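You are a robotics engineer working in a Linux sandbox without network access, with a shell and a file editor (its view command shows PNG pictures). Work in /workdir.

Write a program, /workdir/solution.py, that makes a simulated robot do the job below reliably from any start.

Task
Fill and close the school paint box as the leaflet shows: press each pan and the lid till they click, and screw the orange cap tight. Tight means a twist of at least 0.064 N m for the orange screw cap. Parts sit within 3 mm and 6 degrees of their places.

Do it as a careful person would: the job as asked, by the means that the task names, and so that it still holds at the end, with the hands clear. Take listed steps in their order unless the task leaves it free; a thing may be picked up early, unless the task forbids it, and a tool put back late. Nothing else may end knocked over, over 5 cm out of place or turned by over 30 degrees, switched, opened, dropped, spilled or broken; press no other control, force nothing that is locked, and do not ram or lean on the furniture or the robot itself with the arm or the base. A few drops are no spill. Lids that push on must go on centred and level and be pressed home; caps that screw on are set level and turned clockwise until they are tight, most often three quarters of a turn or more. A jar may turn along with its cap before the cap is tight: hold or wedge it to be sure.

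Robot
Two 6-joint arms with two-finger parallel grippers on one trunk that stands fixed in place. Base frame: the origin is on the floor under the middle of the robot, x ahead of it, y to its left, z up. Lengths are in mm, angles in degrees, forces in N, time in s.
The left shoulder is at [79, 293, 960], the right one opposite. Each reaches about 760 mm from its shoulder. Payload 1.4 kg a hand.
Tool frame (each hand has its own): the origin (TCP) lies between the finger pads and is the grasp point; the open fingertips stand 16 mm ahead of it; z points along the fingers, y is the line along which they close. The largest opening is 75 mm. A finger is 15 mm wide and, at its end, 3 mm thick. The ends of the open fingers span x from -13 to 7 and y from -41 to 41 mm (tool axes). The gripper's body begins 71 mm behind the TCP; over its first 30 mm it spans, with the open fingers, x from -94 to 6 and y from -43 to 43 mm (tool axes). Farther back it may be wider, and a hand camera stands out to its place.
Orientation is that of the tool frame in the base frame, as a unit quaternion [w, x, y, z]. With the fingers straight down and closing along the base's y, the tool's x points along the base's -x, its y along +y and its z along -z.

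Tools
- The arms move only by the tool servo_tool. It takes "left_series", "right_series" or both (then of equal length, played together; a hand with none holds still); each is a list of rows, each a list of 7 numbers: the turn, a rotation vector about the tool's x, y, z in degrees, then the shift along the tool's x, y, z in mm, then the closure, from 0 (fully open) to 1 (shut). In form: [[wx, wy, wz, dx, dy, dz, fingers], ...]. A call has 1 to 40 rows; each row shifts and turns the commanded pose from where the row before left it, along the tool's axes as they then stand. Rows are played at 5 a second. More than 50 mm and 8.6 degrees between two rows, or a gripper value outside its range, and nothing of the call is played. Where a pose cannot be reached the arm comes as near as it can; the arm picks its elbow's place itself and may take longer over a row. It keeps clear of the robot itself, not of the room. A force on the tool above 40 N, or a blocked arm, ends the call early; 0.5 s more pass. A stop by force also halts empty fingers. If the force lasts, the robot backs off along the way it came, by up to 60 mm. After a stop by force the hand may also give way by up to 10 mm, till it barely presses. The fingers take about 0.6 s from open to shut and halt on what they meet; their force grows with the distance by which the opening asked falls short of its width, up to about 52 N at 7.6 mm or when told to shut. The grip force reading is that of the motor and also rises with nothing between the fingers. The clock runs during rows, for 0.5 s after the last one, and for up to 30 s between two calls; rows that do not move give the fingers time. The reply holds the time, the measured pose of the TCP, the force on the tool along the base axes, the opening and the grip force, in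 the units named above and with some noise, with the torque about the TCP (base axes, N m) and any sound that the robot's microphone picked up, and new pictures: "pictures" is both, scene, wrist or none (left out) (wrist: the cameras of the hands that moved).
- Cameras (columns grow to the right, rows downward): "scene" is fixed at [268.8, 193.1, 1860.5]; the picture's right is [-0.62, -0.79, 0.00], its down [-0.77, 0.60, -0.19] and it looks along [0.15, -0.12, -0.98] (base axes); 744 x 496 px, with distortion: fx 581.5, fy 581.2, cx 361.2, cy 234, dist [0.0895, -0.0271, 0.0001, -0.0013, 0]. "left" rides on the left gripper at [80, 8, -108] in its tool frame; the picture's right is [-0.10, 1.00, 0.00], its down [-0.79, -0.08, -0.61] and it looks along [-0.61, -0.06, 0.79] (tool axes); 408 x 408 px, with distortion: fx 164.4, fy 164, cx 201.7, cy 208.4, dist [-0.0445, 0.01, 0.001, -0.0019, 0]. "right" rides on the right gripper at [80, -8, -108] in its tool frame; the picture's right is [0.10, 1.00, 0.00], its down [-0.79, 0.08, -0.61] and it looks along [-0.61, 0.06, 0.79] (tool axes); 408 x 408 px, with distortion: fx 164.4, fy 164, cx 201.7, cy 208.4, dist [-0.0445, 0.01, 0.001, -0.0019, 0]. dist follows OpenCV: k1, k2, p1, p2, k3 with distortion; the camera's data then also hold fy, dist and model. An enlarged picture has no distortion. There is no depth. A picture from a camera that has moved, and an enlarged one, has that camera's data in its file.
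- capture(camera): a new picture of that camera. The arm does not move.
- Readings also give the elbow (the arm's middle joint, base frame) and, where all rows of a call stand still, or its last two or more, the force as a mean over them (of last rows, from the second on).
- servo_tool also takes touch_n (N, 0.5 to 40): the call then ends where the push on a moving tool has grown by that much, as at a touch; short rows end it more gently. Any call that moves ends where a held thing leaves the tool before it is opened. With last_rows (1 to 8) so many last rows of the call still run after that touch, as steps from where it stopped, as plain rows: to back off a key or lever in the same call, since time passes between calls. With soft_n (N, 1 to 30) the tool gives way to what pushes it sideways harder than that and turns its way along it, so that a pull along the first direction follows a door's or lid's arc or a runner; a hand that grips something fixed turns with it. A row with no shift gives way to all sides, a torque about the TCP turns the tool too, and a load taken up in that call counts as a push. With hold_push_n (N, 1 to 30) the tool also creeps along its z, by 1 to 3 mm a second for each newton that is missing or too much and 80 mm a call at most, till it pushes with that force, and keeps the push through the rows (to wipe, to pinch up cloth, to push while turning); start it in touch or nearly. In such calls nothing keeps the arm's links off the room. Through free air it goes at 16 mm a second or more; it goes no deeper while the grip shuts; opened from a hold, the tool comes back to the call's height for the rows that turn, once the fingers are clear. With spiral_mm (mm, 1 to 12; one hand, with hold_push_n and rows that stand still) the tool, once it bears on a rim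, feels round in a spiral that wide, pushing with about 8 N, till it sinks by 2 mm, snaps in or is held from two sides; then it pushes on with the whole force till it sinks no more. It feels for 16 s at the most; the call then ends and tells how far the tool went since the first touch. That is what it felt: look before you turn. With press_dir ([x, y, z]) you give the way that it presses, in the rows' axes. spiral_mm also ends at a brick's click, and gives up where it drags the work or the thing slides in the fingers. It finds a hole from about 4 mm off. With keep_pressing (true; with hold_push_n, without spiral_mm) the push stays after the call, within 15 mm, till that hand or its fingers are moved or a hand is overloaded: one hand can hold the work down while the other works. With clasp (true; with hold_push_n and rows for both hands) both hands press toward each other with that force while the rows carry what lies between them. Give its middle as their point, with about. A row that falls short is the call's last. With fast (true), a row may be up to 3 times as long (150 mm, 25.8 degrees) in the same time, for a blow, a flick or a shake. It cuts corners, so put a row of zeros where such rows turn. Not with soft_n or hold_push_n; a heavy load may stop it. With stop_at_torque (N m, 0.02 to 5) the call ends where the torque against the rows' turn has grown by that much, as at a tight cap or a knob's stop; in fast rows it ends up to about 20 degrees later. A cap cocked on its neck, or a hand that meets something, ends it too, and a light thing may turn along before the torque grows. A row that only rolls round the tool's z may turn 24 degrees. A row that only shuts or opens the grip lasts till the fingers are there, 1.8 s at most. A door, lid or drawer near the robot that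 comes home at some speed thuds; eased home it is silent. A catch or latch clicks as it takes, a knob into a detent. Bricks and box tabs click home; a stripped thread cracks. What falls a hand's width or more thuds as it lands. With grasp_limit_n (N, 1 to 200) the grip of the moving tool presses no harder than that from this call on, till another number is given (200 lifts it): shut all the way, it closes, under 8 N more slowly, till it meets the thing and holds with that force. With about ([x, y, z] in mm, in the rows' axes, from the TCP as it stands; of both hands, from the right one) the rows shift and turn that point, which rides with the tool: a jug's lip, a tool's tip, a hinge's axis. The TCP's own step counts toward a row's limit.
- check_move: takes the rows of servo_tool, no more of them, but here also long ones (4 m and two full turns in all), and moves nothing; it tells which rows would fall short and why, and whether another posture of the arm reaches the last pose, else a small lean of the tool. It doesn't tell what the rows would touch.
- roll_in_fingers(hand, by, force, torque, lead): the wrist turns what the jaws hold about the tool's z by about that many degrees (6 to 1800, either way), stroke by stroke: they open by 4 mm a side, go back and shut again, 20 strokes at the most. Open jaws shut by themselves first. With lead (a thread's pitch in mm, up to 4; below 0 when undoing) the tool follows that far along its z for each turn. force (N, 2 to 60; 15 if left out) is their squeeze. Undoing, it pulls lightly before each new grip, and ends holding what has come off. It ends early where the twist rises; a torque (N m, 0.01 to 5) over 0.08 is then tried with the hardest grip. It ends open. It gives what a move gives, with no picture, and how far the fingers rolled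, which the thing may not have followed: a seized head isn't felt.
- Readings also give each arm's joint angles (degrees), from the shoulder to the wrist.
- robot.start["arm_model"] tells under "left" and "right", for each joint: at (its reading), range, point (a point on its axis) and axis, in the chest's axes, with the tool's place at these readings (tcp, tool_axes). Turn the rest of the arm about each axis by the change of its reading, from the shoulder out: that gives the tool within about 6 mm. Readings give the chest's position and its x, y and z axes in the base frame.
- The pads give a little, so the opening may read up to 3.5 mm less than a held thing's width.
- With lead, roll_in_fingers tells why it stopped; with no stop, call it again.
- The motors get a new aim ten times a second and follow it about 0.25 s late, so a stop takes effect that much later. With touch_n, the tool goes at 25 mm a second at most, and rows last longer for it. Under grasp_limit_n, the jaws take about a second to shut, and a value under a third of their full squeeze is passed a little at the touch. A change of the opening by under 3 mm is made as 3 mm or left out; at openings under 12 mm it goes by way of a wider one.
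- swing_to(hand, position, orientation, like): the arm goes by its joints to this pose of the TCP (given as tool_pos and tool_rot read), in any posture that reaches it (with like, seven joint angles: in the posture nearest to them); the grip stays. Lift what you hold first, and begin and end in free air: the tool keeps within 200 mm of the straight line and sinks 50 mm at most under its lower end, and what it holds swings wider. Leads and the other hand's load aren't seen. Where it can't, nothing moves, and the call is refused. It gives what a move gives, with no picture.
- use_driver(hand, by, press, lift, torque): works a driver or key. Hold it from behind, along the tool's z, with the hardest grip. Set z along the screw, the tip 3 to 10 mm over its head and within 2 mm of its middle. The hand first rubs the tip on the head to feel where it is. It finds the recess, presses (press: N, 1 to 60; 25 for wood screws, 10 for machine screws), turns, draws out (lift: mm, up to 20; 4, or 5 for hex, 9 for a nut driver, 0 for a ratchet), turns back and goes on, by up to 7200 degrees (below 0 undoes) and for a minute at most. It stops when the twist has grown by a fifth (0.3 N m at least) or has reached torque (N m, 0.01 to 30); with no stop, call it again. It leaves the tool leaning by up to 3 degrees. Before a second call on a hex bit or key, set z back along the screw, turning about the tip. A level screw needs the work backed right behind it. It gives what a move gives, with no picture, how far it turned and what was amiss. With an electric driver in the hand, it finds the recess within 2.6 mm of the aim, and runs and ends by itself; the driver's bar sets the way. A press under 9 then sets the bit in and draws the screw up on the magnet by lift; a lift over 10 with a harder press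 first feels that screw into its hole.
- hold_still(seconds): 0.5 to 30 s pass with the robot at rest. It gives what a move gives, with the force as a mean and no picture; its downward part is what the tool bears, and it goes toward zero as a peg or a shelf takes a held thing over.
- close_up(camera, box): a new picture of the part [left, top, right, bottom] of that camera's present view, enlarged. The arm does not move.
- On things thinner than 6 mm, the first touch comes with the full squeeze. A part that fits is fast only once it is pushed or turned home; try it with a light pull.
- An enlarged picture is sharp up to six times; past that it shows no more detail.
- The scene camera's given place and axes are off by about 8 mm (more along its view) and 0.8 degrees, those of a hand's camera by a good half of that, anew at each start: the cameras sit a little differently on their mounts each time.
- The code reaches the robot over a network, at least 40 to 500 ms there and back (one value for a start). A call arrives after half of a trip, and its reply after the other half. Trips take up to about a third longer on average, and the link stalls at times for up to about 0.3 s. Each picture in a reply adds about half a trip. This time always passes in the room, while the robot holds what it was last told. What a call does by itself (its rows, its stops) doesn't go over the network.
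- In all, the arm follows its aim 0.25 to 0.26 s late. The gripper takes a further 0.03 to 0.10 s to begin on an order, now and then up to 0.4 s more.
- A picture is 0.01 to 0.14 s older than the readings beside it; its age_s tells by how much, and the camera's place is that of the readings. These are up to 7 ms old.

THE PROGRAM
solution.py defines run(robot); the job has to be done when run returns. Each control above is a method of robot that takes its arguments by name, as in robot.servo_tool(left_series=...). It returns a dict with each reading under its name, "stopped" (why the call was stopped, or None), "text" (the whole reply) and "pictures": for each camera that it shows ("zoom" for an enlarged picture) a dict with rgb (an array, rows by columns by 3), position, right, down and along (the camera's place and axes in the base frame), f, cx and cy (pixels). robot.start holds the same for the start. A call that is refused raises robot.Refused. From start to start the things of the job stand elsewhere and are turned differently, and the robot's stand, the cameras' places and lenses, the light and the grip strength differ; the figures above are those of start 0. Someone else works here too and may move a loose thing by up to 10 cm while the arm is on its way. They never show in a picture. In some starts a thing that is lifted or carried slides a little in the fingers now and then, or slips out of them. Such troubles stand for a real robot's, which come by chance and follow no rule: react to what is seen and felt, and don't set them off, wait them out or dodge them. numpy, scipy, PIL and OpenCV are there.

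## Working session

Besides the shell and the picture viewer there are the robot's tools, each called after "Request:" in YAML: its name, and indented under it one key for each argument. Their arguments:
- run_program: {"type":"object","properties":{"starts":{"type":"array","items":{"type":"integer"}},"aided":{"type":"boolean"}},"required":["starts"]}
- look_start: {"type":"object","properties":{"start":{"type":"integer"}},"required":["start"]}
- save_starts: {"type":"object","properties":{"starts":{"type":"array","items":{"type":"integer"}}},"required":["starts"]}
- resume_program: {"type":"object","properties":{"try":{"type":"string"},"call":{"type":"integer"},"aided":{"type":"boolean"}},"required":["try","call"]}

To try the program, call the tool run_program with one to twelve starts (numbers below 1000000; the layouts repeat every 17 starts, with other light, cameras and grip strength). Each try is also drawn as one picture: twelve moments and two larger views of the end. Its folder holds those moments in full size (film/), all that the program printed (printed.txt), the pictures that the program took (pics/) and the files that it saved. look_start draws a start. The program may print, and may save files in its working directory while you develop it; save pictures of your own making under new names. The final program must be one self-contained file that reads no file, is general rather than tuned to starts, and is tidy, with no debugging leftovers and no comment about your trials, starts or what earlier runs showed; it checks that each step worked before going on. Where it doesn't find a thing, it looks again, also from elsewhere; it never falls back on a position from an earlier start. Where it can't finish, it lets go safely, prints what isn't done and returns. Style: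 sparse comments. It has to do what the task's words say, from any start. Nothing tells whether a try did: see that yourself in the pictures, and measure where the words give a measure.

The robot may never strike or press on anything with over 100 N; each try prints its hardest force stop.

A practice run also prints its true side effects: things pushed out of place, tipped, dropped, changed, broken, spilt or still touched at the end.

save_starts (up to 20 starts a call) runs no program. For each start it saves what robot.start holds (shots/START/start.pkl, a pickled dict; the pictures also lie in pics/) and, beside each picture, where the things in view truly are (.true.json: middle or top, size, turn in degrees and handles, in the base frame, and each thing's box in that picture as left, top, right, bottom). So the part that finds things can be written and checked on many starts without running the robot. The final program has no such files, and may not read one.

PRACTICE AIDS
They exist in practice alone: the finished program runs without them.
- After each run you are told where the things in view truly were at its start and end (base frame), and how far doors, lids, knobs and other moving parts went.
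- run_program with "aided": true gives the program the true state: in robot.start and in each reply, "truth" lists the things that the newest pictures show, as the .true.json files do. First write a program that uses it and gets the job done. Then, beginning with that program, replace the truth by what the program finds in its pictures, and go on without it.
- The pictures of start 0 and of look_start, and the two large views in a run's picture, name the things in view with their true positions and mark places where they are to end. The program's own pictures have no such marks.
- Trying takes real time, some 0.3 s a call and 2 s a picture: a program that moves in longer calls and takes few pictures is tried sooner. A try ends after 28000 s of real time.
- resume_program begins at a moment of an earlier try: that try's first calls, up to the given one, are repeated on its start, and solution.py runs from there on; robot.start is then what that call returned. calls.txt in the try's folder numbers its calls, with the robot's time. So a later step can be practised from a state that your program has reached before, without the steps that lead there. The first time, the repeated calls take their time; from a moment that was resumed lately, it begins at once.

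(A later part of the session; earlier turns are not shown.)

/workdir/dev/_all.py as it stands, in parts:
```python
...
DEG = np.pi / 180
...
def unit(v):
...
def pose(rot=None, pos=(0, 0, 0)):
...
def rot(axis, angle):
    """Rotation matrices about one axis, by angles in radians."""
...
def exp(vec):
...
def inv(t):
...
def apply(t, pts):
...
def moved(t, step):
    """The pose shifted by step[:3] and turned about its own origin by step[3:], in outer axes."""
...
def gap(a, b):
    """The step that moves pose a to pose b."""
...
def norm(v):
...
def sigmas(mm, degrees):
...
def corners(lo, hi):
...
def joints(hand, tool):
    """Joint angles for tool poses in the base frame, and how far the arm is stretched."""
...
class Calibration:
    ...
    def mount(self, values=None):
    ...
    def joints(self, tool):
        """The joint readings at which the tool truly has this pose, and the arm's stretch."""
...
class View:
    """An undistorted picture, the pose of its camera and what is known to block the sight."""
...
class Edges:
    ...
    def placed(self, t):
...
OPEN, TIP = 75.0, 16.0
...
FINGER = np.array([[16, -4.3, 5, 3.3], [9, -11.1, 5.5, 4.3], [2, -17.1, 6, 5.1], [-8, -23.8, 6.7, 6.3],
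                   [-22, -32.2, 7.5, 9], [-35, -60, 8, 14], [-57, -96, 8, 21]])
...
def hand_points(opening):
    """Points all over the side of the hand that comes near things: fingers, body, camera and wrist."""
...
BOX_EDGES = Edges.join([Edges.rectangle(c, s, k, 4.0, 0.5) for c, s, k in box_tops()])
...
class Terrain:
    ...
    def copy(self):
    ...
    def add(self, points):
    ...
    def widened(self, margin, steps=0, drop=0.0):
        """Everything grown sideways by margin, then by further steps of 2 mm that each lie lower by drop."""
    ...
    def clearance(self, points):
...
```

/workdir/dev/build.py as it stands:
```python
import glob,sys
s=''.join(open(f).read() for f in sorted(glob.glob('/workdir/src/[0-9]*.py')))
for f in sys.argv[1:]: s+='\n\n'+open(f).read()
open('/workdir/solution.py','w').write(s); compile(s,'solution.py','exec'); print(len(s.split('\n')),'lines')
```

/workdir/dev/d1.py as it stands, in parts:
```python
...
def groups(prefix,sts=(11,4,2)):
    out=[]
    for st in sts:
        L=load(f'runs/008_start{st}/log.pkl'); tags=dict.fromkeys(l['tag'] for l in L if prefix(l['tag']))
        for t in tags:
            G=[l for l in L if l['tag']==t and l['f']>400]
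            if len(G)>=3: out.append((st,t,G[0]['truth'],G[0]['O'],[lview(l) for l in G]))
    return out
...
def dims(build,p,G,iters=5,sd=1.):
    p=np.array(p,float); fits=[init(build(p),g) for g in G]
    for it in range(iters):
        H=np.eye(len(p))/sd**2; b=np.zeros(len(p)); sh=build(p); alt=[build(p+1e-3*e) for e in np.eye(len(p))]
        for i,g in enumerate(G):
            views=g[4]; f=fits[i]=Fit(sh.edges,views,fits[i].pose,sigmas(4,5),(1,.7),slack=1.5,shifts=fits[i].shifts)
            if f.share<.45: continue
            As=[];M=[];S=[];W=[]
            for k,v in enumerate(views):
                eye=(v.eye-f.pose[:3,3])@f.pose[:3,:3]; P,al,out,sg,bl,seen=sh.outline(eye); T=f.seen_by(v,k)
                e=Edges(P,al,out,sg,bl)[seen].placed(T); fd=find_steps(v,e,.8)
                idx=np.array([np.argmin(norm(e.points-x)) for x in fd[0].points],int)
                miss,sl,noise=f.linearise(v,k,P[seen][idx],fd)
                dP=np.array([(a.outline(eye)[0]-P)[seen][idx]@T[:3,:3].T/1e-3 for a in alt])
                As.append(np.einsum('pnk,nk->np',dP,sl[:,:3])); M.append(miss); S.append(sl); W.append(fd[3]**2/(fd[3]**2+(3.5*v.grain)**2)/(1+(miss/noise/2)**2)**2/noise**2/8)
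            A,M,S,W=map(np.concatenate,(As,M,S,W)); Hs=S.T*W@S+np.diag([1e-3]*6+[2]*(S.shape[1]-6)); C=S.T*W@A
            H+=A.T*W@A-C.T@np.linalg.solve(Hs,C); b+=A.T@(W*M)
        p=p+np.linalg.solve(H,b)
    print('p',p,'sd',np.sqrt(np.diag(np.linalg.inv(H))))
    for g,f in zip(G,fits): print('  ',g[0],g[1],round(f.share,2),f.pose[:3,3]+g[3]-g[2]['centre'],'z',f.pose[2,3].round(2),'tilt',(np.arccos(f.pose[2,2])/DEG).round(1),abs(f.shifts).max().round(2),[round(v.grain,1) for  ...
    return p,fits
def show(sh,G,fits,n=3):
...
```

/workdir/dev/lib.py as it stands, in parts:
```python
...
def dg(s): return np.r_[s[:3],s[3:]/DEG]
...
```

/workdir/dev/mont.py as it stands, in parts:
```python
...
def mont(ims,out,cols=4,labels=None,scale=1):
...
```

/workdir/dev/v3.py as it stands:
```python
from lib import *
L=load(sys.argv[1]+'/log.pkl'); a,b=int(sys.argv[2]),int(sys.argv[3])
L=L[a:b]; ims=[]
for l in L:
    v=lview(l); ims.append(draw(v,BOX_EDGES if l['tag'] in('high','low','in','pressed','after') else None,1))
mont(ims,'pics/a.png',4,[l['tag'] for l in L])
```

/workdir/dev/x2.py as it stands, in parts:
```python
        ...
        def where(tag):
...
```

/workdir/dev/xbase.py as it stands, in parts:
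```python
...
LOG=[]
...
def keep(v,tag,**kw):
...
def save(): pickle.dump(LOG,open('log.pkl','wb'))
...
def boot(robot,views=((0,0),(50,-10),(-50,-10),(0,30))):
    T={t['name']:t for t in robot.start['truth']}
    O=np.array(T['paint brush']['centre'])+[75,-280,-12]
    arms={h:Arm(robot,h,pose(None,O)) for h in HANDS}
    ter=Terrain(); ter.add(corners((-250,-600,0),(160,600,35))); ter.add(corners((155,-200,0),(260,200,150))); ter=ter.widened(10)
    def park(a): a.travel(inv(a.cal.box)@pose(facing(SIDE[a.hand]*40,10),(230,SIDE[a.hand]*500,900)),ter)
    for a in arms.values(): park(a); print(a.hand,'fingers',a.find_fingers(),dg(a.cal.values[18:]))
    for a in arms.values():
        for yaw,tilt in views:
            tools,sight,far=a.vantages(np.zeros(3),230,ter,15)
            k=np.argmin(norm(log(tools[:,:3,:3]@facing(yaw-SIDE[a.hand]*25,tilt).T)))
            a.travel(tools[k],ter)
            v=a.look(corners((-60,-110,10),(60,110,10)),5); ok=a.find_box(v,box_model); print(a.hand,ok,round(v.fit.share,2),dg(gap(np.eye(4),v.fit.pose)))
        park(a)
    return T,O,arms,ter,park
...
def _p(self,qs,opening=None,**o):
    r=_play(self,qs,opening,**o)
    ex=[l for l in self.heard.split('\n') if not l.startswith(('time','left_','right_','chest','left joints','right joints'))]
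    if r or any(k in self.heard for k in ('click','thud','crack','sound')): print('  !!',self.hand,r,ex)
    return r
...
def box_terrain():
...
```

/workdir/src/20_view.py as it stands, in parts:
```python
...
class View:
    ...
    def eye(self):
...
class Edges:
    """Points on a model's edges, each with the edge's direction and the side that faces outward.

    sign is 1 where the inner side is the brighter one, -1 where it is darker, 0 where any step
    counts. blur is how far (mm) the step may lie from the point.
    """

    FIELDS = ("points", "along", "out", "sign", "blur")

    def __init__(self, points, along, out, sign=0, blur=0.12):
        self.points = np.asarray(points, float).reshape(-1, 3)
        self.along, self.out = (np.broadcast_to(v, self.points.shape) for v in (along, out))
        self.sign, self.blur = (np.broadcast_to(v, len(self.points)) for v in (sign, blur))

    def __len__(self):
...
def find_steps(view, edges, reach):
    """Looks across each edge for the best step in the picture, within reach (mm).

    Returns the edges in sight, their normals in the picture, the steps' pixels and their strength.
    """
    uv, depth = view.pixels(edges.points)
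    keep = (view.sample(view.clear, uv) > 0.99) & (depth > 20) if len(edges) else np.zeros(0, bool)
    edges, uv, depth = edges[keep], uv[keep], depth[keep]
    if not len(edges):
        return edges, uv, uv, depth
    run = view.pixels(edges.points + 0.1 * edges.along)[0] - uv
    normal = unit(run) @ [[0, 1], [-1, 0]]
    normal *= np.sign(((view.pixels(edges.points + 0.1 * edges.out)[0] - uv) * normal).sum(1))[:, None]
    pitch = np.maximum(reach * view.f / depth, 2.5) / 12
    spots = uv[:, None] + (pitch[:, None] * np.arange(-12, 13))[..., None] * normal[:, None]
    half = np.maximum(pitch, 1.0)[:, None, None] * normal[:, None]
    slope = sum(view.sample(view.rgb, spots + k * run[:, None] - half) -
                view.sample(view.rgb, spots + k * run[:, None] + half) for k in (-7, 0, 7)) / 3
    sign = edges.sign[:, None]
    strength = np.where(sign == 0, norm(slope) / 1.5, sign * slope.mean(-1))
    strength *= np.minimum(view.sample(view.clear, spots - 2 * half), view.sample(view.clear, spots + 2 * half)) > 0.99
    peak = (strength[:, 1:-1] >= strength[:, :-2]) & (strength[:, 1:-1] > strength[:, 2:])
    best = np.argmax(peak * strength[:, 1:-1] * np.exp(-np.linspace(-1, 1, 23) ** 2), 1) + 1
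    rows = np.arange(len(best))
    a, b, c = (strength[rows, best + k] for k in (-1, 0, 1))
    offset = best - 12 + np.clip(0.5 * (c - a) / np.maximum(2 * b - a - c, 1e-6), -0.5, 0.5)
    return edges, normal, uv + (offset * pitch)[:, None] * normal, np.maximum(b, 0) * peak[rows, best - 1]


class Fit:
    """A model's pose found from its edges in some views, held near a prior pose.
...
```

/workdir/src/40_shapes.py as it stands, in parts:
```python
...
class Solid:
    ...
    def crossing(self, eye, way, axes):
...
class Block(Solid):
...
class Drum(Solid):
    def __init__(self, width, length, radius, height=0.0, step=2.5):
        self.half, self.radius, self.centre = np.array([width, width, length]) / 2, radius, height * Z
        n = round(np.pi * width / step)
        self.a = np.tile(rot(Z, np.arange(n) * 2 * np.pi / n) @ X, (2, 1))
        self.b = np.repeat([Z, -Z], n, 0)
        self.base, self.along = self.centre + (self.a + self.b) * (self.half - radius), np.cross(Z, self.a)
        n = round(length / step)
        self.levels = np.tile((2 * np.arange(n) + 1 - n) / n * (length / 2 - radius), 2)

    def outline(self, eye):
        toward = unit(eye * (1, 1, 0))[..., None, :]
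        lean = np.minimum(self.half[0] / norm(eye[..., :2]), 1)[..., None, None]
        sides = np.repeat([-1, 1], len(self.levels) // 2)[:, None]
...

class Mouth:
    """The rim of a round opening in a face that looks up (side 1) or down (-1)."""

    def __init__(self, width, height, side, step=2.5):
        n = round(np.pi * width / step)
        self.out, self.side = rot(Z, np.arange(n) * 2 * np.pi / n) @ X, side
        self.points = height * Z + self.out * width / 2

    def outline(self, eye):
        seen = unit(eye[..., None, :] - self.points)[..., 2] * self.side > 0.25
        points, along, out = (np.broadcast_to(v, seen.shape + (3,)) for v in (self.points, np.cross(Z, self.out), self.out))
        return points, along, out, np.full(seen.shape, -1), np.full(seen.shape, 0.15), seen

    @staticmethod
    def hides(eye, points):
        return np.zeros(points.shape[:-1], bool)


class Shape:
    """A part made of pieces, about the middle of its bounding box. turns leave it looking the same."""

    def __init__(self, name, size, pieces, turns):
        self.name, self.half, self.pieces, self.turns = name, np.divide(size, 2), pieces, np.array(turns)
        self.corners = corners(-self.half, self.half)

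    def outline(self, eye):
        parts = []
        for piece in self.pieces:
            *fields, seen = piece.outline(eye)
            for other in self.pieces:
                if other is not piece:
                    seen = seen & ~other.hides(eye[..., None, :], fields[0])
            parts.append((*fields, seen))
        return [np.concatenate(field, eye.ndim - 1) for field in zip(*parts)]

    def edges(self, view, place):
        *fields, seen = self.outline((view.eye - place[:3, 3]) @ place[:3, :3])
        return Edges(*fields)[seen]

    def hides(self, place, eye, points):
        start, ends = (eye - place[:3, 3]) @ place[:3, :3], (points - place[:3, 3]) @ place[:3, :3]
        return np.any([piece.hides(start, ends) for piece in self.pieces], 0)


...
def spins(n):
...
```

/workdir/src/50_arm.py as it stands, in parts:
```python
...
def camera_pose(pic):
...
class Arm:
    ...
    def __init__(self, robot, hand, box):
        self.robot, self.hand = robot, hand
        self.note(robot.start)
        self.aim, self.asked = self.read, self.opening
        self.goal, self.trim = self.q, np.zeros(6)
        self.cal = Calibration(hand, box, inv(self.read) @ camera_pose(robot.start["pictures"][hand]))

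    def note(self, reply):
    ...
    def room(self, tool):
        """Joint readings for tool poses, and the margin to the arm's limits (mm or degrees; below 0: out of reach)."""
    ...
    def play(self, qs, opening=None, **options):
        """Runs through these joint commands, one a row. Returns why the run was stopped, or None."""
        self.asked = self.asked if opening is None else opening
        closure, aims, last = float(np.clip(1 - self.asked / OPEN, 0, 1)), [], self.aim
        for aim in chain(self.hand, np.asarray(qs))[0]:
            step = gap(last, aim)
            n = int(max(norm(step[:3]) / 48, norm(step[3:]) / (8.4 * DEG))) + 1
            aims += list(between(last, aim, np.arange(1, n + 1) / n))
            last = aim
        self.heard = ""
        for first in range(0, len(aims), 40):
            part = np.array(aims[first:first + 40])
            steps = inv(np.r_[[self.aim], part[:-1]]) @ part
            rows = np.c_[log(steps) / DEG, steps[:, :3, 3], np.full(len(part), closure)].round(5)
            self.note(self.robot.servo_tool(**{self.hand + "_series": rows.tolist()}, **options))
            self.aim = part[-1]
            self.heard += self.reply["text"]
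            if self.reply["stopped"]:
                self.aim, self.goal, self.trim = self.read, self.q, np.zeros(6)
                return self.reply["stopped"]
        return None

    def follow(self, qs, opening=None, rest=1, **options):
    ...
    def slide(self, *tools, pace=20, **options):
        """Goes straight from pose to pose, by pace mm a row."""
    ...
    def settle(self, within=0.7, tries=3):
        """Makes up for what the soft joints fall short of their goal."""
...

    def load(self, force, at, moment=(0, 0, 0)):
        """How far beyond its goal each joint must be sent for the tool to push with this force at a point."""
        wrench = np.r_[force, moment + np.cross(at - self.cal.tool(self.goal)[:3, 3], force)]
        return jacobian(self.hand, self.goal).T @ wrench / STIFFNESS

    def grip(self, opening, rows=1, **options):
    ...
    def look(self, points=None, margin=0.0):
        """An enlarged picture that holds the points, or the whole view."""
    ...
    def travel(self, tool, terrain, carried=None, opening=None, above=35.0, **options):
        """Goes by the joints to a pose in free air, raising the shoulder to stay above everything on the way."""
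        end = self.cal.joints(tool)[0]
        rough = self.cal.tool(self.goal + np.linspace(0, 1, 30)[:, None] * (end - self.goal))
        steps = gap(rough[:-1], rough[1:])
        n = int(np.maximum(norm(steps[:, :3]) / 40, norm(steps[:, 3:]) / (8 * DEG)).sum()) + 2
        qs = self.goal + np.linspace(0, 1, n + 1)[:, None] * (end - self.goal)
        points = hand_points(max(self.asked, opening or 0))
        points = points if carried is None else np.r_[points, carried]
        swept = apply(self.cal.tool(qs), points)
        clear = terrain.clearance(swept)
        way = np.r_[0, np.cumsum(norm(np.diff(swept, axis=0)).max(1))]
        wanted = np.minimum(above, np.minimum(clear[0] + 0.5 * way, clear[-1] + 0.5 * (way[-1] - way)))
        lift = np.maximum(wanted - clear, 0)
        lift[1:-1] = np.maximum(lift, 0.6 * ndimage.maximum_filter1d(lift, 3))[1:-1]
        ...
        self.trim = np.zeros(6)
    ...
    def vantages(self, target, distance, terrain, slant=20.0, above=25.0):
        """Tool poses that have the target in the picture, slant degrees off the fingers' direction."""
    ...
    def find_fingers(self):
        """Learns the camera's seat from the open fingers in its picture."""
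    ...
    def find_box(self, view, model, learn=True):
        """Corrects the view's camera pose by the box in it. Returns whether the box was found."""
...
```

View /workdir/pics/a.png

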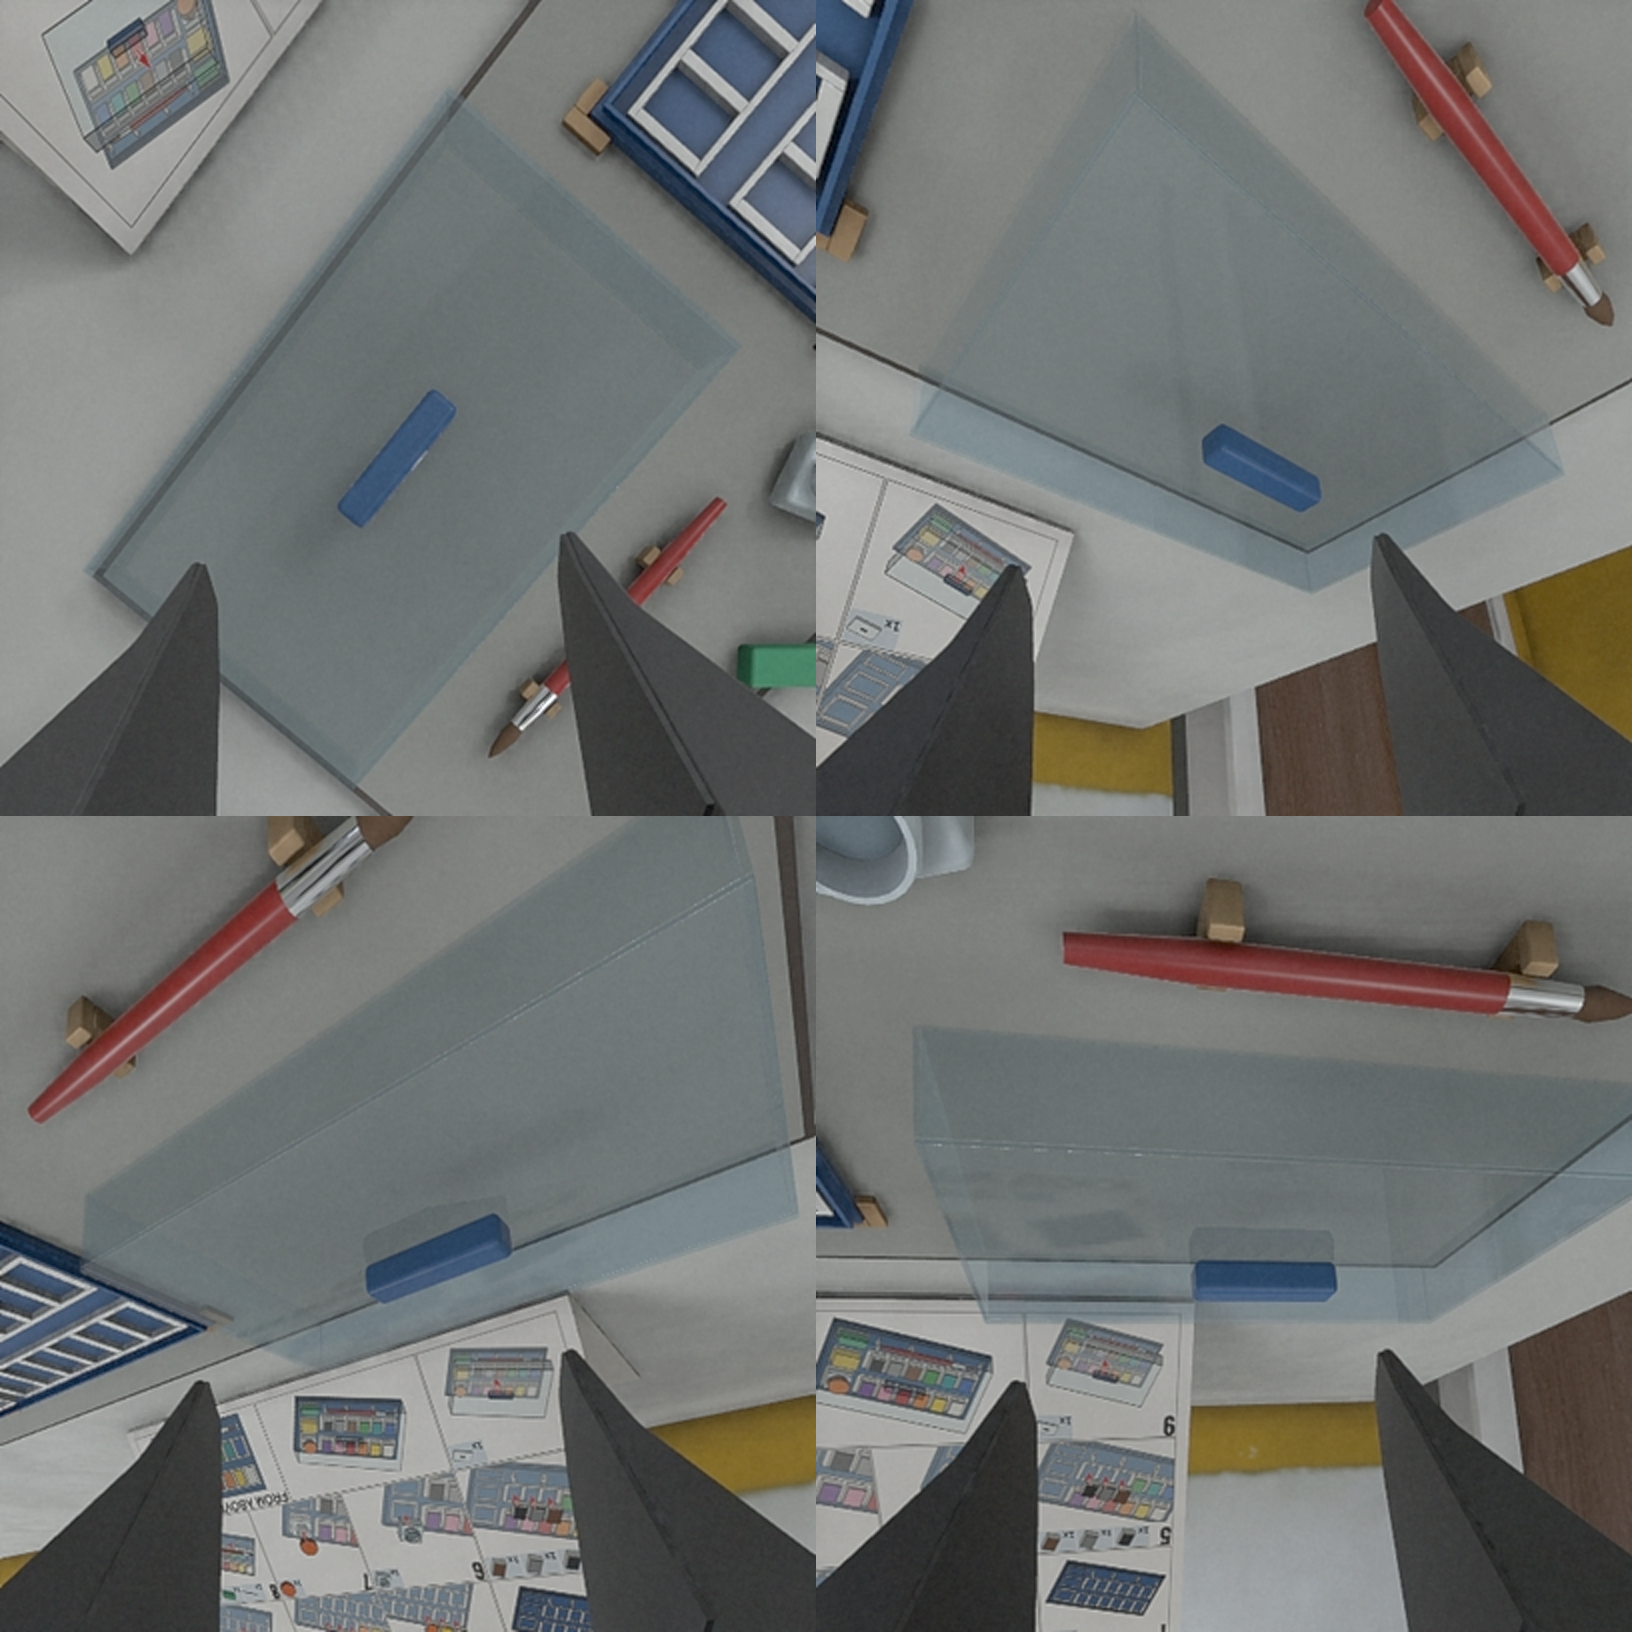

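```bash
cd /workdir && python - <<'E'
s=open('src/20_view.py').read()
s=s.replace('''    sign is 1 where the inner side is the brighter one, -1 where it is darker, 0 where any step
    counts. blur is how far (mm) the step may lie from the point.
    """
''','''    sign tells what the inner side looks like: 1 brighter, -1 darker, 2 bluer, 0 just different.
    blur is how far (mm) the step may lie from the point.
    """

    TINTS = np.array([[0, 0, 0], [1, 1, 1], [-4.5, 0.9, 3.3], [-1, -1, -1]]) / 3''')
s=s.replace('''    sign = edges.sign[:, None]
    strength = np.where(sign == 0, norm(slope) / 1.5, sign * slope.mean(-1))
''','''    sign = edges.sign.astype(int)[:, None]
    strength = np.where(sign == 0, norm(slope) / 1.5, (slope * Edges.TINTS[sign]).sum(-1))
''')
open('src/20_view.py','w').write(s)
s=open('src/40_shapes.py').read()
s=s.replace('''class Mouth:''','''class Lathe:
    """A slender piece turned about z, given as rows of height and radius."""

    def __init__(self, profile, marks, step=2.5):
        self.heights, self.radii = np.transpose(profile)
        self.levels = np.tile(np.arange(self.heights[0] + 1, self.heights[-1], step), 2)
        self.marks = np.repeat(marks, 3)

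    def outline(self, eye):
        toward = unit(eye * (1, 1, 0))[..., None, :]
        flank = np.repeat([-1, 1], len(self.levels) // 2)[:, None] * np.cross(Z, toward)
        ring = unit(toward + np.resize([-0.6, 0, 0.6], len(self.marks))[:, None] * np.cross(Z, toward))
        out, levels = np.concatenate([flank, ring], -2), np.r_[self.levels, self.marks]
        points = out * np.interp(levels, self.heights, self.radii)[:, None] + levels[:, None] * Z
        along = np.concatenate([0 * flank + Z, np.cross(Z, ring)], -2)
        out = np.concatenate([flank, 0 * ring + Z], -2)
        seen = norm(unit(eye[..., None, :] - points)[..., :2]) > 0.3
        return points, along, out, np.zeros(seen.shape), np.full(seen.shape, 0.2), seen

    def hides(self, eye, points):
        way = points - eye + 1e-9
        nearest = -(eye * way)[..., :2].sum(-1) / (way[..., :2] ** 2).sum(-1)
        spot = eye + nearest[..., None] * way
        return (nearest < 1) & (norm(spot[..., :2]) < np.interp(spot[..., 2], self.heights, self.radii, 0, 0))


class Shell(Block):
    """A block of clear, bluish plastic: only its rim shows, and it hides nothing."""

    sign, creased = 2, False

    def hides(self, eye, points):
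        return np.zeros(points.shape[:-1], bool)


class Mouth:''')
open('src/40_shapes.py','w').write(s)
s=open('dev/d1.py').read()
s=s.replace("g[3]-g[2]['centre']","(g[3]-g[2]['centre'] if g[2] else 0)").replace("if l['tag']==t and l['f']>400","if l['tag']==t and l['f']>100")
open('dev/d1.py','w').write(s)
E
cat > dev/l2.py <<'E'
from lib import *
import d1
from d1 import *
def lid(p): return Shape('lid',(p[0],p[1],p[2]),[Shell((p[0],p[1],p[2]),.3,p[2]/2,4.1),Block(p[3:6],p[6],p[2]+p[5]/2,2.37)],spins(2))
p0=[150,240,34,12,50,12,1.5]
G=groups(lambda t:t=='lid'); S={11:(50,280,0),4:(100,390,0),2:(87,371,0)}
def init(sh,g):
    fs=[]
    h=Shape('h',(1,1,1),sh.pieces[1:],spins(2))
    for yaw in range(0,180,15):
      for d in ((0,0,0),(10,0,0),(-10,0,0),(0,10,0),(0,-10,0)):
        f=Fit(h.edges,g[4],pose(rot(Z,yaw*DEG),np.add(S[g[0]],d)),sigmas(10,(3,3,10)),(10,6,4,2,1),slack=1.2); fs.append(f)
    f=max(fs,key=lambda f:f.support); f=Fit(sh.edges,g[4],f.pose,sigmas(4,3),(10,8,6,4,2,1,1),slack=1.2); print(g[0],f.share,dg(gap(np.eye(4),f.pose))); return f
d1.init=init
p,F=dims(lid,p0,G,8); mont(show(lid(p),G,F),'pics/a.png',4)
zs=[-76,-60,-40,-20,0,20,34,45,56,59,62,66,71,76]
def brush(p): return Shape('b',(9,9,152),[Lathe(np.c_[zs,p[:14]],p[14:],2.47)],spins(2))
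G=groups(lambda t:t=='brush')
d1.init=lambda sh,g: Fit(sh.edges,g[4],pose(rot(X,-np.pi/2),(-75,283,12.5)),sigmas(4,2),(6,4,2,1,1),slack=1.2)
p,F=dims(brush,[2.6,3.5,4.3,4.5,4.5,4.4,4.2,4,3.6,4,4,3.5,2,.5,-76,34,56],G,8); print([dg(gap(pose(rot(X,-np.pi/2)),f.pose)) for f in F])
mont(show(lid([150,240,34,12,50,12,1.5]),[],[])+show(brush(p),G,F,1),'pics/b.png',4)
E
python dev/l2.py
```

```text
11 0.6457148359914613 [ 40.7  287.07  -0.35   0.43   0.12   0.03]
4 0.16127592287998443 [109.04 392.09  -5.77  -3.88  -3.32  -2.03]
2 0.6968069832579175 [ 78.77 368.45   1.12   3.35   4.65 150.98]
p [149.76 239.57  35.21  12.08  52.18  12.17   3.15] sd [0.26 0.4  0.27 0.47 0.77 0.31 0.53]
   11 lid 0.69 [ 40.77 287.04  -1.27] z -1.27 tilt 0.4 2.11 [1.0]
   4 lid 0.16 [110.14 391.58  -7.93] z -7.93 tilt 6.1 0.23 [0.9]
   2 lid 0.77 [ 78.94 368.5    0.25] z 0.25 tilt 4.4 2.23 [0.8]
p [  2.72   3.5    4.39   4.17   4.15   4.19   4.53   3.79   3.47   3.83   4.19   3.53   2.59   0.67 -76.25  33.6   55.83] sd [0.13 0.09 0.1  0.09 0.09 0.1  0.12 0.14 0.16 0.24 0.22 0.17 0.17 0.2  0.6  0.59 0.6 ]
   11 brush 0.87 [-74.77 282.85  12.16] z 12.16 tilt 90.0 1.71 [0.8]
   4 brush 0.88 [-74.31 281.57  12.32] z 12.32 tilt 90.0 1.06 [0.8]
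   2 brush 0.9 [-74.79 283.22  12.56] z 12.56 tilt 89.8 1.35 [0.7]
[array([-74.77, 282.85,  12.16,  -0.05,  -0.63,  -0.36]), array([-74.31, 281.57,  12.32,   0.05,  -0.05,  -0.22]), array([-74.79, 283.22,  12.56,   0.2 ,  -0.77,  -0.19])]
```

View /workdir/pics/a.png

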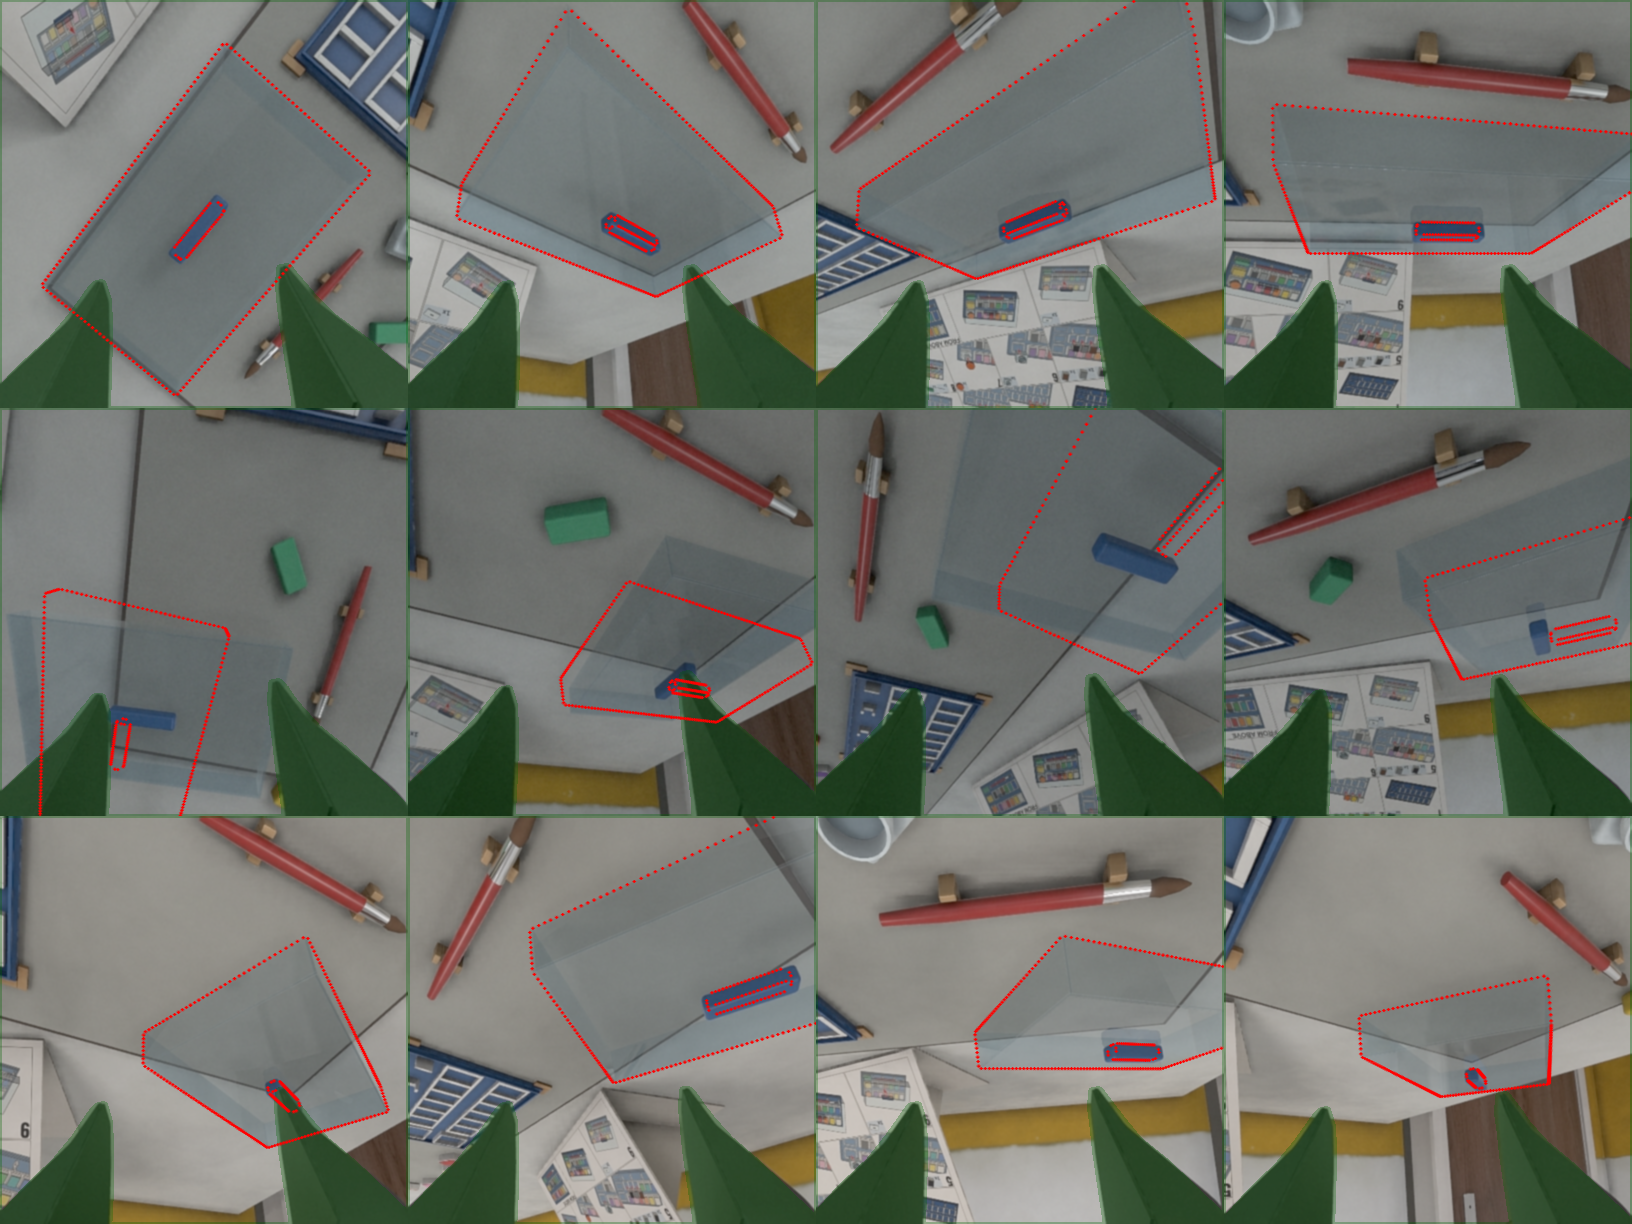

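```bash
cd /workdir && python - <<'E'
s=open('src/40_shapes.py').read()
s=s.replace('''    """A part made of pieces, about the middle of its bounding box. turns leave it looking the same."""
''','''    """A part made of pieces, about the middle of its size. It is held by the first piece; turns leave it the same."""
''')
s+='''CAP = Shape("cap", (32, 32, 11), [Drum(32, 11, 1)], spins(24))
BRUSH = Shape("brush", (9, 9, 152), [Lathe(((-76, 2.7), (-60, 3.5), (-40, 4.3), (34, 4.3), (45, 3.8), (56, 3.5), (62, 4.1),
                                             (66, 3.5), (71, 2.5), (76, 0.6)), (-76, 34, 56))], spins(24))
LID = Shape("lid", (150, 240, 35), [Block((12, 52, 12), 2.5, 23.5), Shell((150, 240, 35), 0.3, 0, 4)], spins(2))
'''
s=s.replace('''    def hides(self, eye, points):
        enter, leave = self.crossing(eye, points - eye + 1e-9, [0, 1, 2])''','''    def faces(self):
        """For each way to pinch it: the closing axis, the width, and the half size of the face that the pads meet."""
        return [(axis, 2 * self.half[axis], self.half - 0.5 * np.max(self.radius)) for axis in range(3)]

    def hides(self, eye, points):
        enter, leave = self.crossing(eye, points - eye + 1e-9, [0, 1, 2])''')
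s=s.replace('''        self.levels = np.tile((2 * np.arange(n) + 1 - n) / n * (length / 2 - radius), 2)
''','''        self.levels = np.tile((2 * np.arange(n) + 1 - n) / n * (length / 2 - radius), 2)

    def faces(self):
        return [(0, 2 * self.half[0], np.array([9, 2, self.half[2] - 0.5]))]
''')
s=s.replace('''        self.marks = np.repeat(marks, 3)
''','''        self.marks, self.centre = np.repeat(marks, 3), 0 * Z

    def faces(self):
        return [(0, 2 * self.radii.max(), np.array([9, 1.5, 14]))]
''')
open('src/40_shapes.py','w').write(s)
s=open('src/50_arm.py').read()
s=s.replace('''        self.goal, self.trim = self.q, np.zeros(6)
        self.cal =''','''        self.goal, self.trim, self.adrift = self.q, np.zeros(6), True
        self.cal =''')
s=s.replace('''                self.aim, self.goal, self.trim = self.read, self.q, np.zeros(6)
                return self.reply["stopped"]
        return None
''','''                self.aim, self.goal, self.trim, self.adrift = self.read, self.q, np.zeros(6), True
                return self.reply["stopped"]
        return None

    def anchor(self):
        """Sets the commanded pose outright: at the start and after a stop it is known only roughly."""
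        x, y, z, w = Rotation.from_matrix(self.read[:3, :3]).as_quat().tolist()
        self.aim, self.goal, self.trim, self.adrift = self.read, self.q, np.zeros(6), False
        self.note(self.robot.swing_to(hand=self.hand, position=self.aim[:3, 3].tolist(), orientation=[w, x, y, z],
                                      like=self.reply[self.hand + "_joint angles"]))
''')
s=s.replace('''        end = self.cal.joints(tool)[0]
        rough''','''        if self.adrift:
            self.anchor()
        end = self.cal.joints(tool)[0]
        rough''')
s=s.replace('''    def load(self''','''    def nudge(self, step):
        """Adds a small step to all commands that follow."""
        tool = self.cal.tool(self.goal)
        self.trim = self.trim + self.cal.joints(moved(tool, step))[0] - self.cal.joints(tool)[0]

    def load(self''')
open('src/50_arm.py','w').write(s)
E
cat > src/55_grasp.py <<'E'


# ---------------------------------------------------------------- ways to hold a part

PAD = np.array([(x, 0, z) for z in np.arange(TIP - 0.5, 3, -1.0) for x in np.arange(-16, 6, 1.0)
                if np.interp(-z, -FINGER[:, 0], FINGER[:, 1]) < x < 5])
NIP = np.array([0, 0, TIP - 4.5])
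TURN_STEP = 7.5


class Grasps:
    """Tool poses in a part's frame that pinch its body, with the width held and a cost for a poor hold."""

    def __init__(self, shape):
        body, rows = shape.pieces[0], []
        for axis, width, flat in body.faces():
            close, u, v = np.roll(np.eye(3), -axis, 0)
            spots = [0 * X] + [way * k for way in (u, v, -u, -v) for k in abs(way) @ flat - np.arange(1, 8, 1.5) if k > 1]
            sides = (1,) if (shape.turns @ close @ close).min() < -0.99 else (1, -1)
            for side, angle in itertools.product(sides, np.arange(0, 360, TURN_STEP) * DEG):
                ahead = rot(close, angle) @ u
                turn = np.c_[np.cross(side * close, ahead), side * close, ahead]
                for spot in spots + [-ahead * k for k in (-3, 2)]:
                    pad = (PAD - NIP) @ turn.T + spot
                    touch = np.clip((flat - abs(pad)).min(1) / 2 + 0.5, 0, 1)
                    middle = touch @ pad / max(touch.sum(), 1)
                    cost = 3 * max(0, 1 - touch.sum() / min(90, 2 * (flat @ u) * (flat @ v))) + norm(middle[:2]) / 8
                    if cost < 2.6:
                        rows.append((pose(turn, body.centre + spot - turn @ NIP), width, cost))
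        self.tools, self.widths, self.costs = map(np.array, zip(*rows))
E
python - <<'E'
s=open('/workdir/dev/xbase.py').read()
s=s.replace("any(k in self.heard for k in ('click','thud','crack','sound'))","'heard' in self.heard").replace("print('  !!',self.hand,r,ex)","print('  !!',self.hand,[e[:70] for e in ex])")
s=s.replace("print(a.hand,'fingers',a.find_fingers(),dg(a.cal.values[18:]))","a.find_fingers()").replace("print(a.hand,ok,round(v.fit.share,2),dg(gap(np.eye(4),v.fit.pose)))","ok or print('box not found',v.fit.share)")
s+='''
def feas(a,G,T,ter,extra):
    tools=T@G.tools; cost=np.full(len(tools),np.inf)
    k=np.where(tools[:,2,2]<-.45)[0]; q,m=a.room(tools[k]); k,m=k[m>0],m[m>0]
    for w in np.unique(G.widths[k]):
        s=G.widths[k]==w; c=ter.clearance(apply(tools[k[s]],hand_points(w+extra)))
        cost[k[s]]=np.where(c>1,np.exp(-(c-1)/1.5)*2+np.exp(-m[s]/5)*2+(1+tools[k[s],2,2])*2,np.inf)
    return cost
def up(T,h): return moved(T,Z*h)
def F(a): return np.array(a.reply[a.hand+'_wrist_force'])
def direct(a,sh,P,goal,t,t2=None):
    G=Grasps(sh); c0=np.array([feas(a,G,P@pose(s),t.widened(3),12) for s in sh.turns]); c1=np.array([feas(a,G,goal@pose(s),t2 or t,3) for s in sh.turns])
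    c=c0.min(0)+c1.min(0)+G.costs; k=c.argmin(); g=G.tools[k]; goal=goal@pose(sh.turns[c1[:,k].argmin()])
    print('==',sh.name,a.hand,'w',G.widths[k],'cost',round(c[k],2),round(G.costs[k],2),'tilt',round(np.arccos(-(goal@g)[2,2])/DEG),'g',g[:3,3],'t',a.reply['time'])
    assert np.isfinite(c[k])
    return P@pose(sh.turns[c0[:,k].argmin()]),g,G.widths[k],goal
def pick(a,sh,P,g,w,t,force=30,rad=32):
    a.travel(up(P@g,30),t.widened(8),opening=w+12)
    for tag,h in (('pre',12),('near',0)):
        v=keep(a.look(apply(P,sh.corners),8),tag)
        f=Fit(sh.edges,[v],P,sigmas((5,5,1.5),(1,1,5)),(6,4,3,2,1,.7)); print(' ',tag,round(f.share,2),dg(gap(P,f.pose)),'miss',dg(gap(a.tool,a.cal.tool(a.goal))))
        P=f.pose; a.slide(up(P@g,h),pace=10); a.settle()
    a.grip(0,grasp_limit_n=force); H=inv(a.tool)@P; print('  grip',a.opening,a.reply[a.hand+'_gripper_force'])
    a.slide(up(a.cal.tool(a.goal),35)); return inhand(a,sh,H,'hand')
def inhand(a,sh,H,tag,sd=sigmas(2,4)):
    v=keep(a.look(apply(a.tool@H,sh.corners),6),tag); v.cam=a.cal.mount()
    f=Fit(sh.edges,[v],H,sd,(4,3,2,1,.7)); print(' ',tag,round(f.share,2),f.count,dg(gap(H,f.pose)),'sd',np.sqrt(np.diag(f.spread))[:3]); LOG[-1]['edges']=sh.edges(v,f.pose).placed(v.tool@f.pose).points; return f.pose
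def where(a,sh,H,goal,tag,placed=(),rad=75):
    def model(v,Tb):
        e=BOX_EDGES; hid=sh.hides(v.tool@H,v.eye,e.points)
        for s,p in placed: hid|=s.hides(p,v.eye,e.points)
        return e[~hid]
    v=a.look(goal[:3,3],rad); ok=a.find_box(v,model); keep(v,tag,edges=np.r_[model(v,0).points,sh.edges(v,v.tool@H).placed(v.tool@H).points])
    e=gap(v.tool@H,goal); print(' ',tag,ok,round(v.fit.share,2),v.fit.count,'corr',dg(gap(a.tool,v.tool))[:3],'err',dg(e),'F',F(a)); return v,e
def wobble(a,depth,radius,rows=12,twist=0):
    T=a.cal.tool(a.goal); k=np.arange(1,rows+1); r=radius*np.minimum(1,(rows-k)/2)
    ts=np.array([moved(T,[ri*np.cos(1.6*i),ri*np.sin(1.6*i),-depth*i/rows,0,0,twist*DEG*ri/radius*np.sin(1.1*i)]) for i,ri in zip(k,r)])
    return a.follow(a.cal.joints(ts)[0])
def release(a,w):
    a.goal=a.q; a.trim=a.load(-1.5*Z,a.tool[:3,3]); a.follow([a.goal],rest=0); a.grip(w,2); print('  open',a.opening); a.trim=0*a.trim; a.slide(up(a.cal.tool(a.goal),30),pace=10)
'''
open('/workdir/dev/xbase.py','w').write(s)
s=open('/workdir/dev/v3.py').read()
s=s.replace("BOX_EDGES if l['tag'] in('high','low','in','pressed','after') else None","l.get('edges')")
open('/workdir/dev/v3.py','w').write(s)
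E
cat > dev/x4.py <<'E'
def run(robot):
    T,O,arms,ter0,park=boot(robot,((0,0),(50,-10),(-50,-10),(0,30),(30,20),(-30,20)))
    a=arms['left']; t=box_terrain(); lid=pose(None,(41,287,17.5)); t.add(apply(lid,LID.corners)); tt=t.copy(); tt.add(corners((-250,-600,0),(160,600,30))); tt.add(corners((30,250,0),(50,320,48)))
    v=a.robot.start['pictures']['scene']; rgb=v['rgb'].astype(float); sv=View(v,inv(a.cal.box)@camera_pose(v))
    for tag,p in (('cap',np.array([-115,-25,5.])),('handle',np.array([41,287,41.]))):
        used=[]
        for k in range(4):
            tools,sight,far=a.vantages(p,180,tt.widened(8),20,10); c=sight[:,2]*1.0+far/400
            for u in used: c=c+2*np.exp(-(norm(sight-u)/.5)**2)
            i=np.argmin(c); used.append(sight[i]); a.travel(tools[i],tt); keep(a.look(p,45),tag,truth=None,O=O)
    P,g,w,goal=direct(a,LID,lid,pose(None,(0,0,5+17.5)),t,(lambda t:(t.add(apply(pose(None,(0,0,22.5)),LID.corners)),t)[1])(t.copy()))
    H=pick(a,LID,P,g,w,tt,50); H=inhand(a,LID,H,'hand')
    a.travel(up(goal,25)@inv(H),box_terrain().widened(8),apply(H,LID.corners),above=20)
    H=inhand(a,LID,H,'hand2'); where(a,LID,H,goal,'high',rad=150)
    a.slide(up(goal,10)@inv(H),pace=10); a.settle()
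    for it in range(3):
        v,e=where(a,LID,H,goal,'low',rad=150)
        if norm(e[:2])<.6 and abs(e[5])<.3*DEG: break
        a.nudge(.7*gap(v.tool,up(goal,10)@inv(H))); a.follow([a.goal])
    wobble(a,14,1.2,16,.6); H=inhand(a,LID,H,'hand3'); where(a,LID,H,goal,'in',rad=150)
    base=a.trim.copy()
    for force in (4,8,12,16,20,24,27):
        a.trim=base+a.load(-force*Z,goal[:3,3]); r=a.follow([a.goal]); print('   push',force,F(a),dg(gap(a.tool@H,goal)))
        if r or 'snap' in a.heard: break
    a.trim=base; a.follow([a.goal]); H=inhand(a,LID,H,'hand4'); where(a,LID,H,goal,'pressed',rad=150)
    release(a,w+10); keep(a.look(),'after'); park(a); save()
E
python dev/build.py dev/xbase.py dev/x4.py
```

```text
1136 lines
```

Request:
run_program:
  starts: [15]
  aided: true

```text
start 15: the program ran to its end; ended at 122 s after 88 calls; force stops 0; side effects: none; picture: runs/012_start15/film.png
truly, at the start (base frame, mm): paint brush middle [351.0, 270.0, 764.0], turned -90.0 degrees; yellow dabber middle [292.0, 376.0, 761.0], turned -177.0 degrees; green eraser middle [273.0, 166.0, 759.0], turned 13.0 degrees; square water well middle [272.0, 107.0, 764.0], turned 38.0 degrees; white paint pan middle [260.0, -408.0, 755.0], turned 72.0 degrees; yellow paint pan middle [363.0, -329.0, 759.0], turned -36.0 degrees; orange paint pan middle [521.0, -237.0, 759.0], turned 8.0 degrees; red paint pan middle [362.0, -273.0, 759.0], turned 171.0 degrees; pink paint pan middle [491.0, -424.0, 759.0], turned -113.0 degrees; purple paint pan middle [344.0, -396.0, 759.0], turned -18.0 degrees; blue paint pan middle [474.0, -252.0, 759.0], turned 79.0 degrees; teal paint pan middle [530.0, -319.0, 759.0], turned 28.0 degrees; green paint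 pan middle [278.0, -274.0, 759.0], turned 97.0 degrees; brown paint pan middle [454.0, -187.0, 759.0], turned 53.0 degrees; grey paint pan middle [455.0, -369.0, 759.0], turned -30.0 degrees; black paint pan middle [254.0, -349.0, 747.0], turned -11.0 degrees
truly, at the end (base frame, mm): paint brush middle [351.0, 270.0, 764.0], turned -90.0 degrees; yellow dabber middle [292.0, 376.0, 761.0], turned -177.0 degrees; green eraser middle [273.0, 166.0, 759.0], turned 13.0 degrees; square water well middle [272.0, 107.0, 764.0], turned 38.0 degrees; white paint pan middle [261.0, -408.0, 755.0], turned 74.0 degrees; yellow paint pan middle [363.0, -329.0, 759.0], turned -36.0 degrees; orange paint pan middle [521.0, -237.0, 759.0], turned 8.0 degrees; red paint pan middle [362.0, -273.0, 759.0], turned 170.0 degrees; pink paint pan middle [491.0, -424.0, 759.0], turned -114.0 degrees; purple paint pan middle [344.0, -396.0, 759.0], turned -18.0 degrees; blue paint pan middle [474.0, -252.0, 759.0], turned 79.0 degrees; teal paint pan middle [530.0, -319.0, 759.0], turned 28.0 degrees; green paint pan middle [278.0, -274.0, 759.0], turned 97.0 degrees; brown paint pan middle [454.0, -187.0, 759.0], turned 53.0 degrees; grey paint pan middle [455.0, -369.0, 759.0], turned -30.0 degrees; black paint pan middle [254.0, -349.0, 747.0], turned -11.0 degrees
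box not found 0.6423356911509134
== lid left w 52.0 cost 0.48 0.02 tilt 7 g [-1.5   0.   38.65] t 81.6
  pre 0.42 [-0.91 -2.81 -0.64  0.03  0.19 -0.3 ] miss [-0.33  0.06 -2.12 -0.03  0.37 -0.1 ]
  near 0.42 [-0.07 -0.42  0.32  0.24  0.15  0.2 ] miss [-0.55  0.34  1.19  0.2  -0.02  0.18]
  grip 59.5 50.5
  hand 0.36 247 [-0.06  0.21 -0.15 -0.25  0.48 -0.09] sd [0.3  1.19 0.44]
  hand 0.38 243 [ 0.09 -0.14  0.   -0.14 -0.    0.11] sd [0.28 1.16 0.4 ]
  hand2 0.35 246 [ 1.8  -0.05 -0.36 -0.56  4.58 -0.3 ] sd [0.19 1.39 0.52]
  high True 0.88 679 corr [-0.26 -0.85 -0.57] err [  4.1    1.05 -21.65  -0.68  -4.7    0.02] F [-7.9  6.6 -2. ]
  low True 0.84 684 corr [0.19 0.04 0.25] err [  0.64  -0.16 -11.13   0.16   0.17  -0.22] F [-3.7  2.7  3. ]
  low True 0.82 683 corr [-0.04 -0.05 -0.07] err [  0.54  -0.12 -10.68  -0.07  -0.1   -0.22] F [-1.2  1.6  2.6]
  hand3 0.16 246 [-0.37 -0.35  0.61  0.99 -1.62 -0.15] sd [0.39 1.71 1.  ]
  in True 0.85 683 corr [-0.64 -0.5   0.36] err [-0.63  0.25 -9.7   0.89  2.4  -0.13] F [-0.8  0.4  6.6]
   push 4 [-3.1  2.1 10.5] [-1.01 -0.49 -8.42  0.51  2.17 -0.13]
   push 8 [-3.   1.2 14.2] [-0.61 -0.89 -7.92  0.51  2.17 -0.13]
   push 12 [-3.1  1.8 17.3] [-0.47 -0.96 -6.9   0.39  1.94 -0.03]
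  !! left ['heard: snap']
   push 16 [-0.2 -0.2 21.6] [-0.04 -1.09 -5.52  0.5   2.06 -0.02]
  hand4 0.17 245 [-0.3  -0.33  0.32  0.79  1.18 -0.01] sd [0.45 1.8  0.74]
  pressed True 0.82 684 corr [-0.78 -0.77  0.28] err [-1.06  1.05 -8.14  1.66  1.15  0.05] F [ 0.2 -0.4  7.1]
  open 62.1
```

```bash
cd /workdir && python dev/v3.py runs/012_start15 0 24
```

```text
(no output)
```

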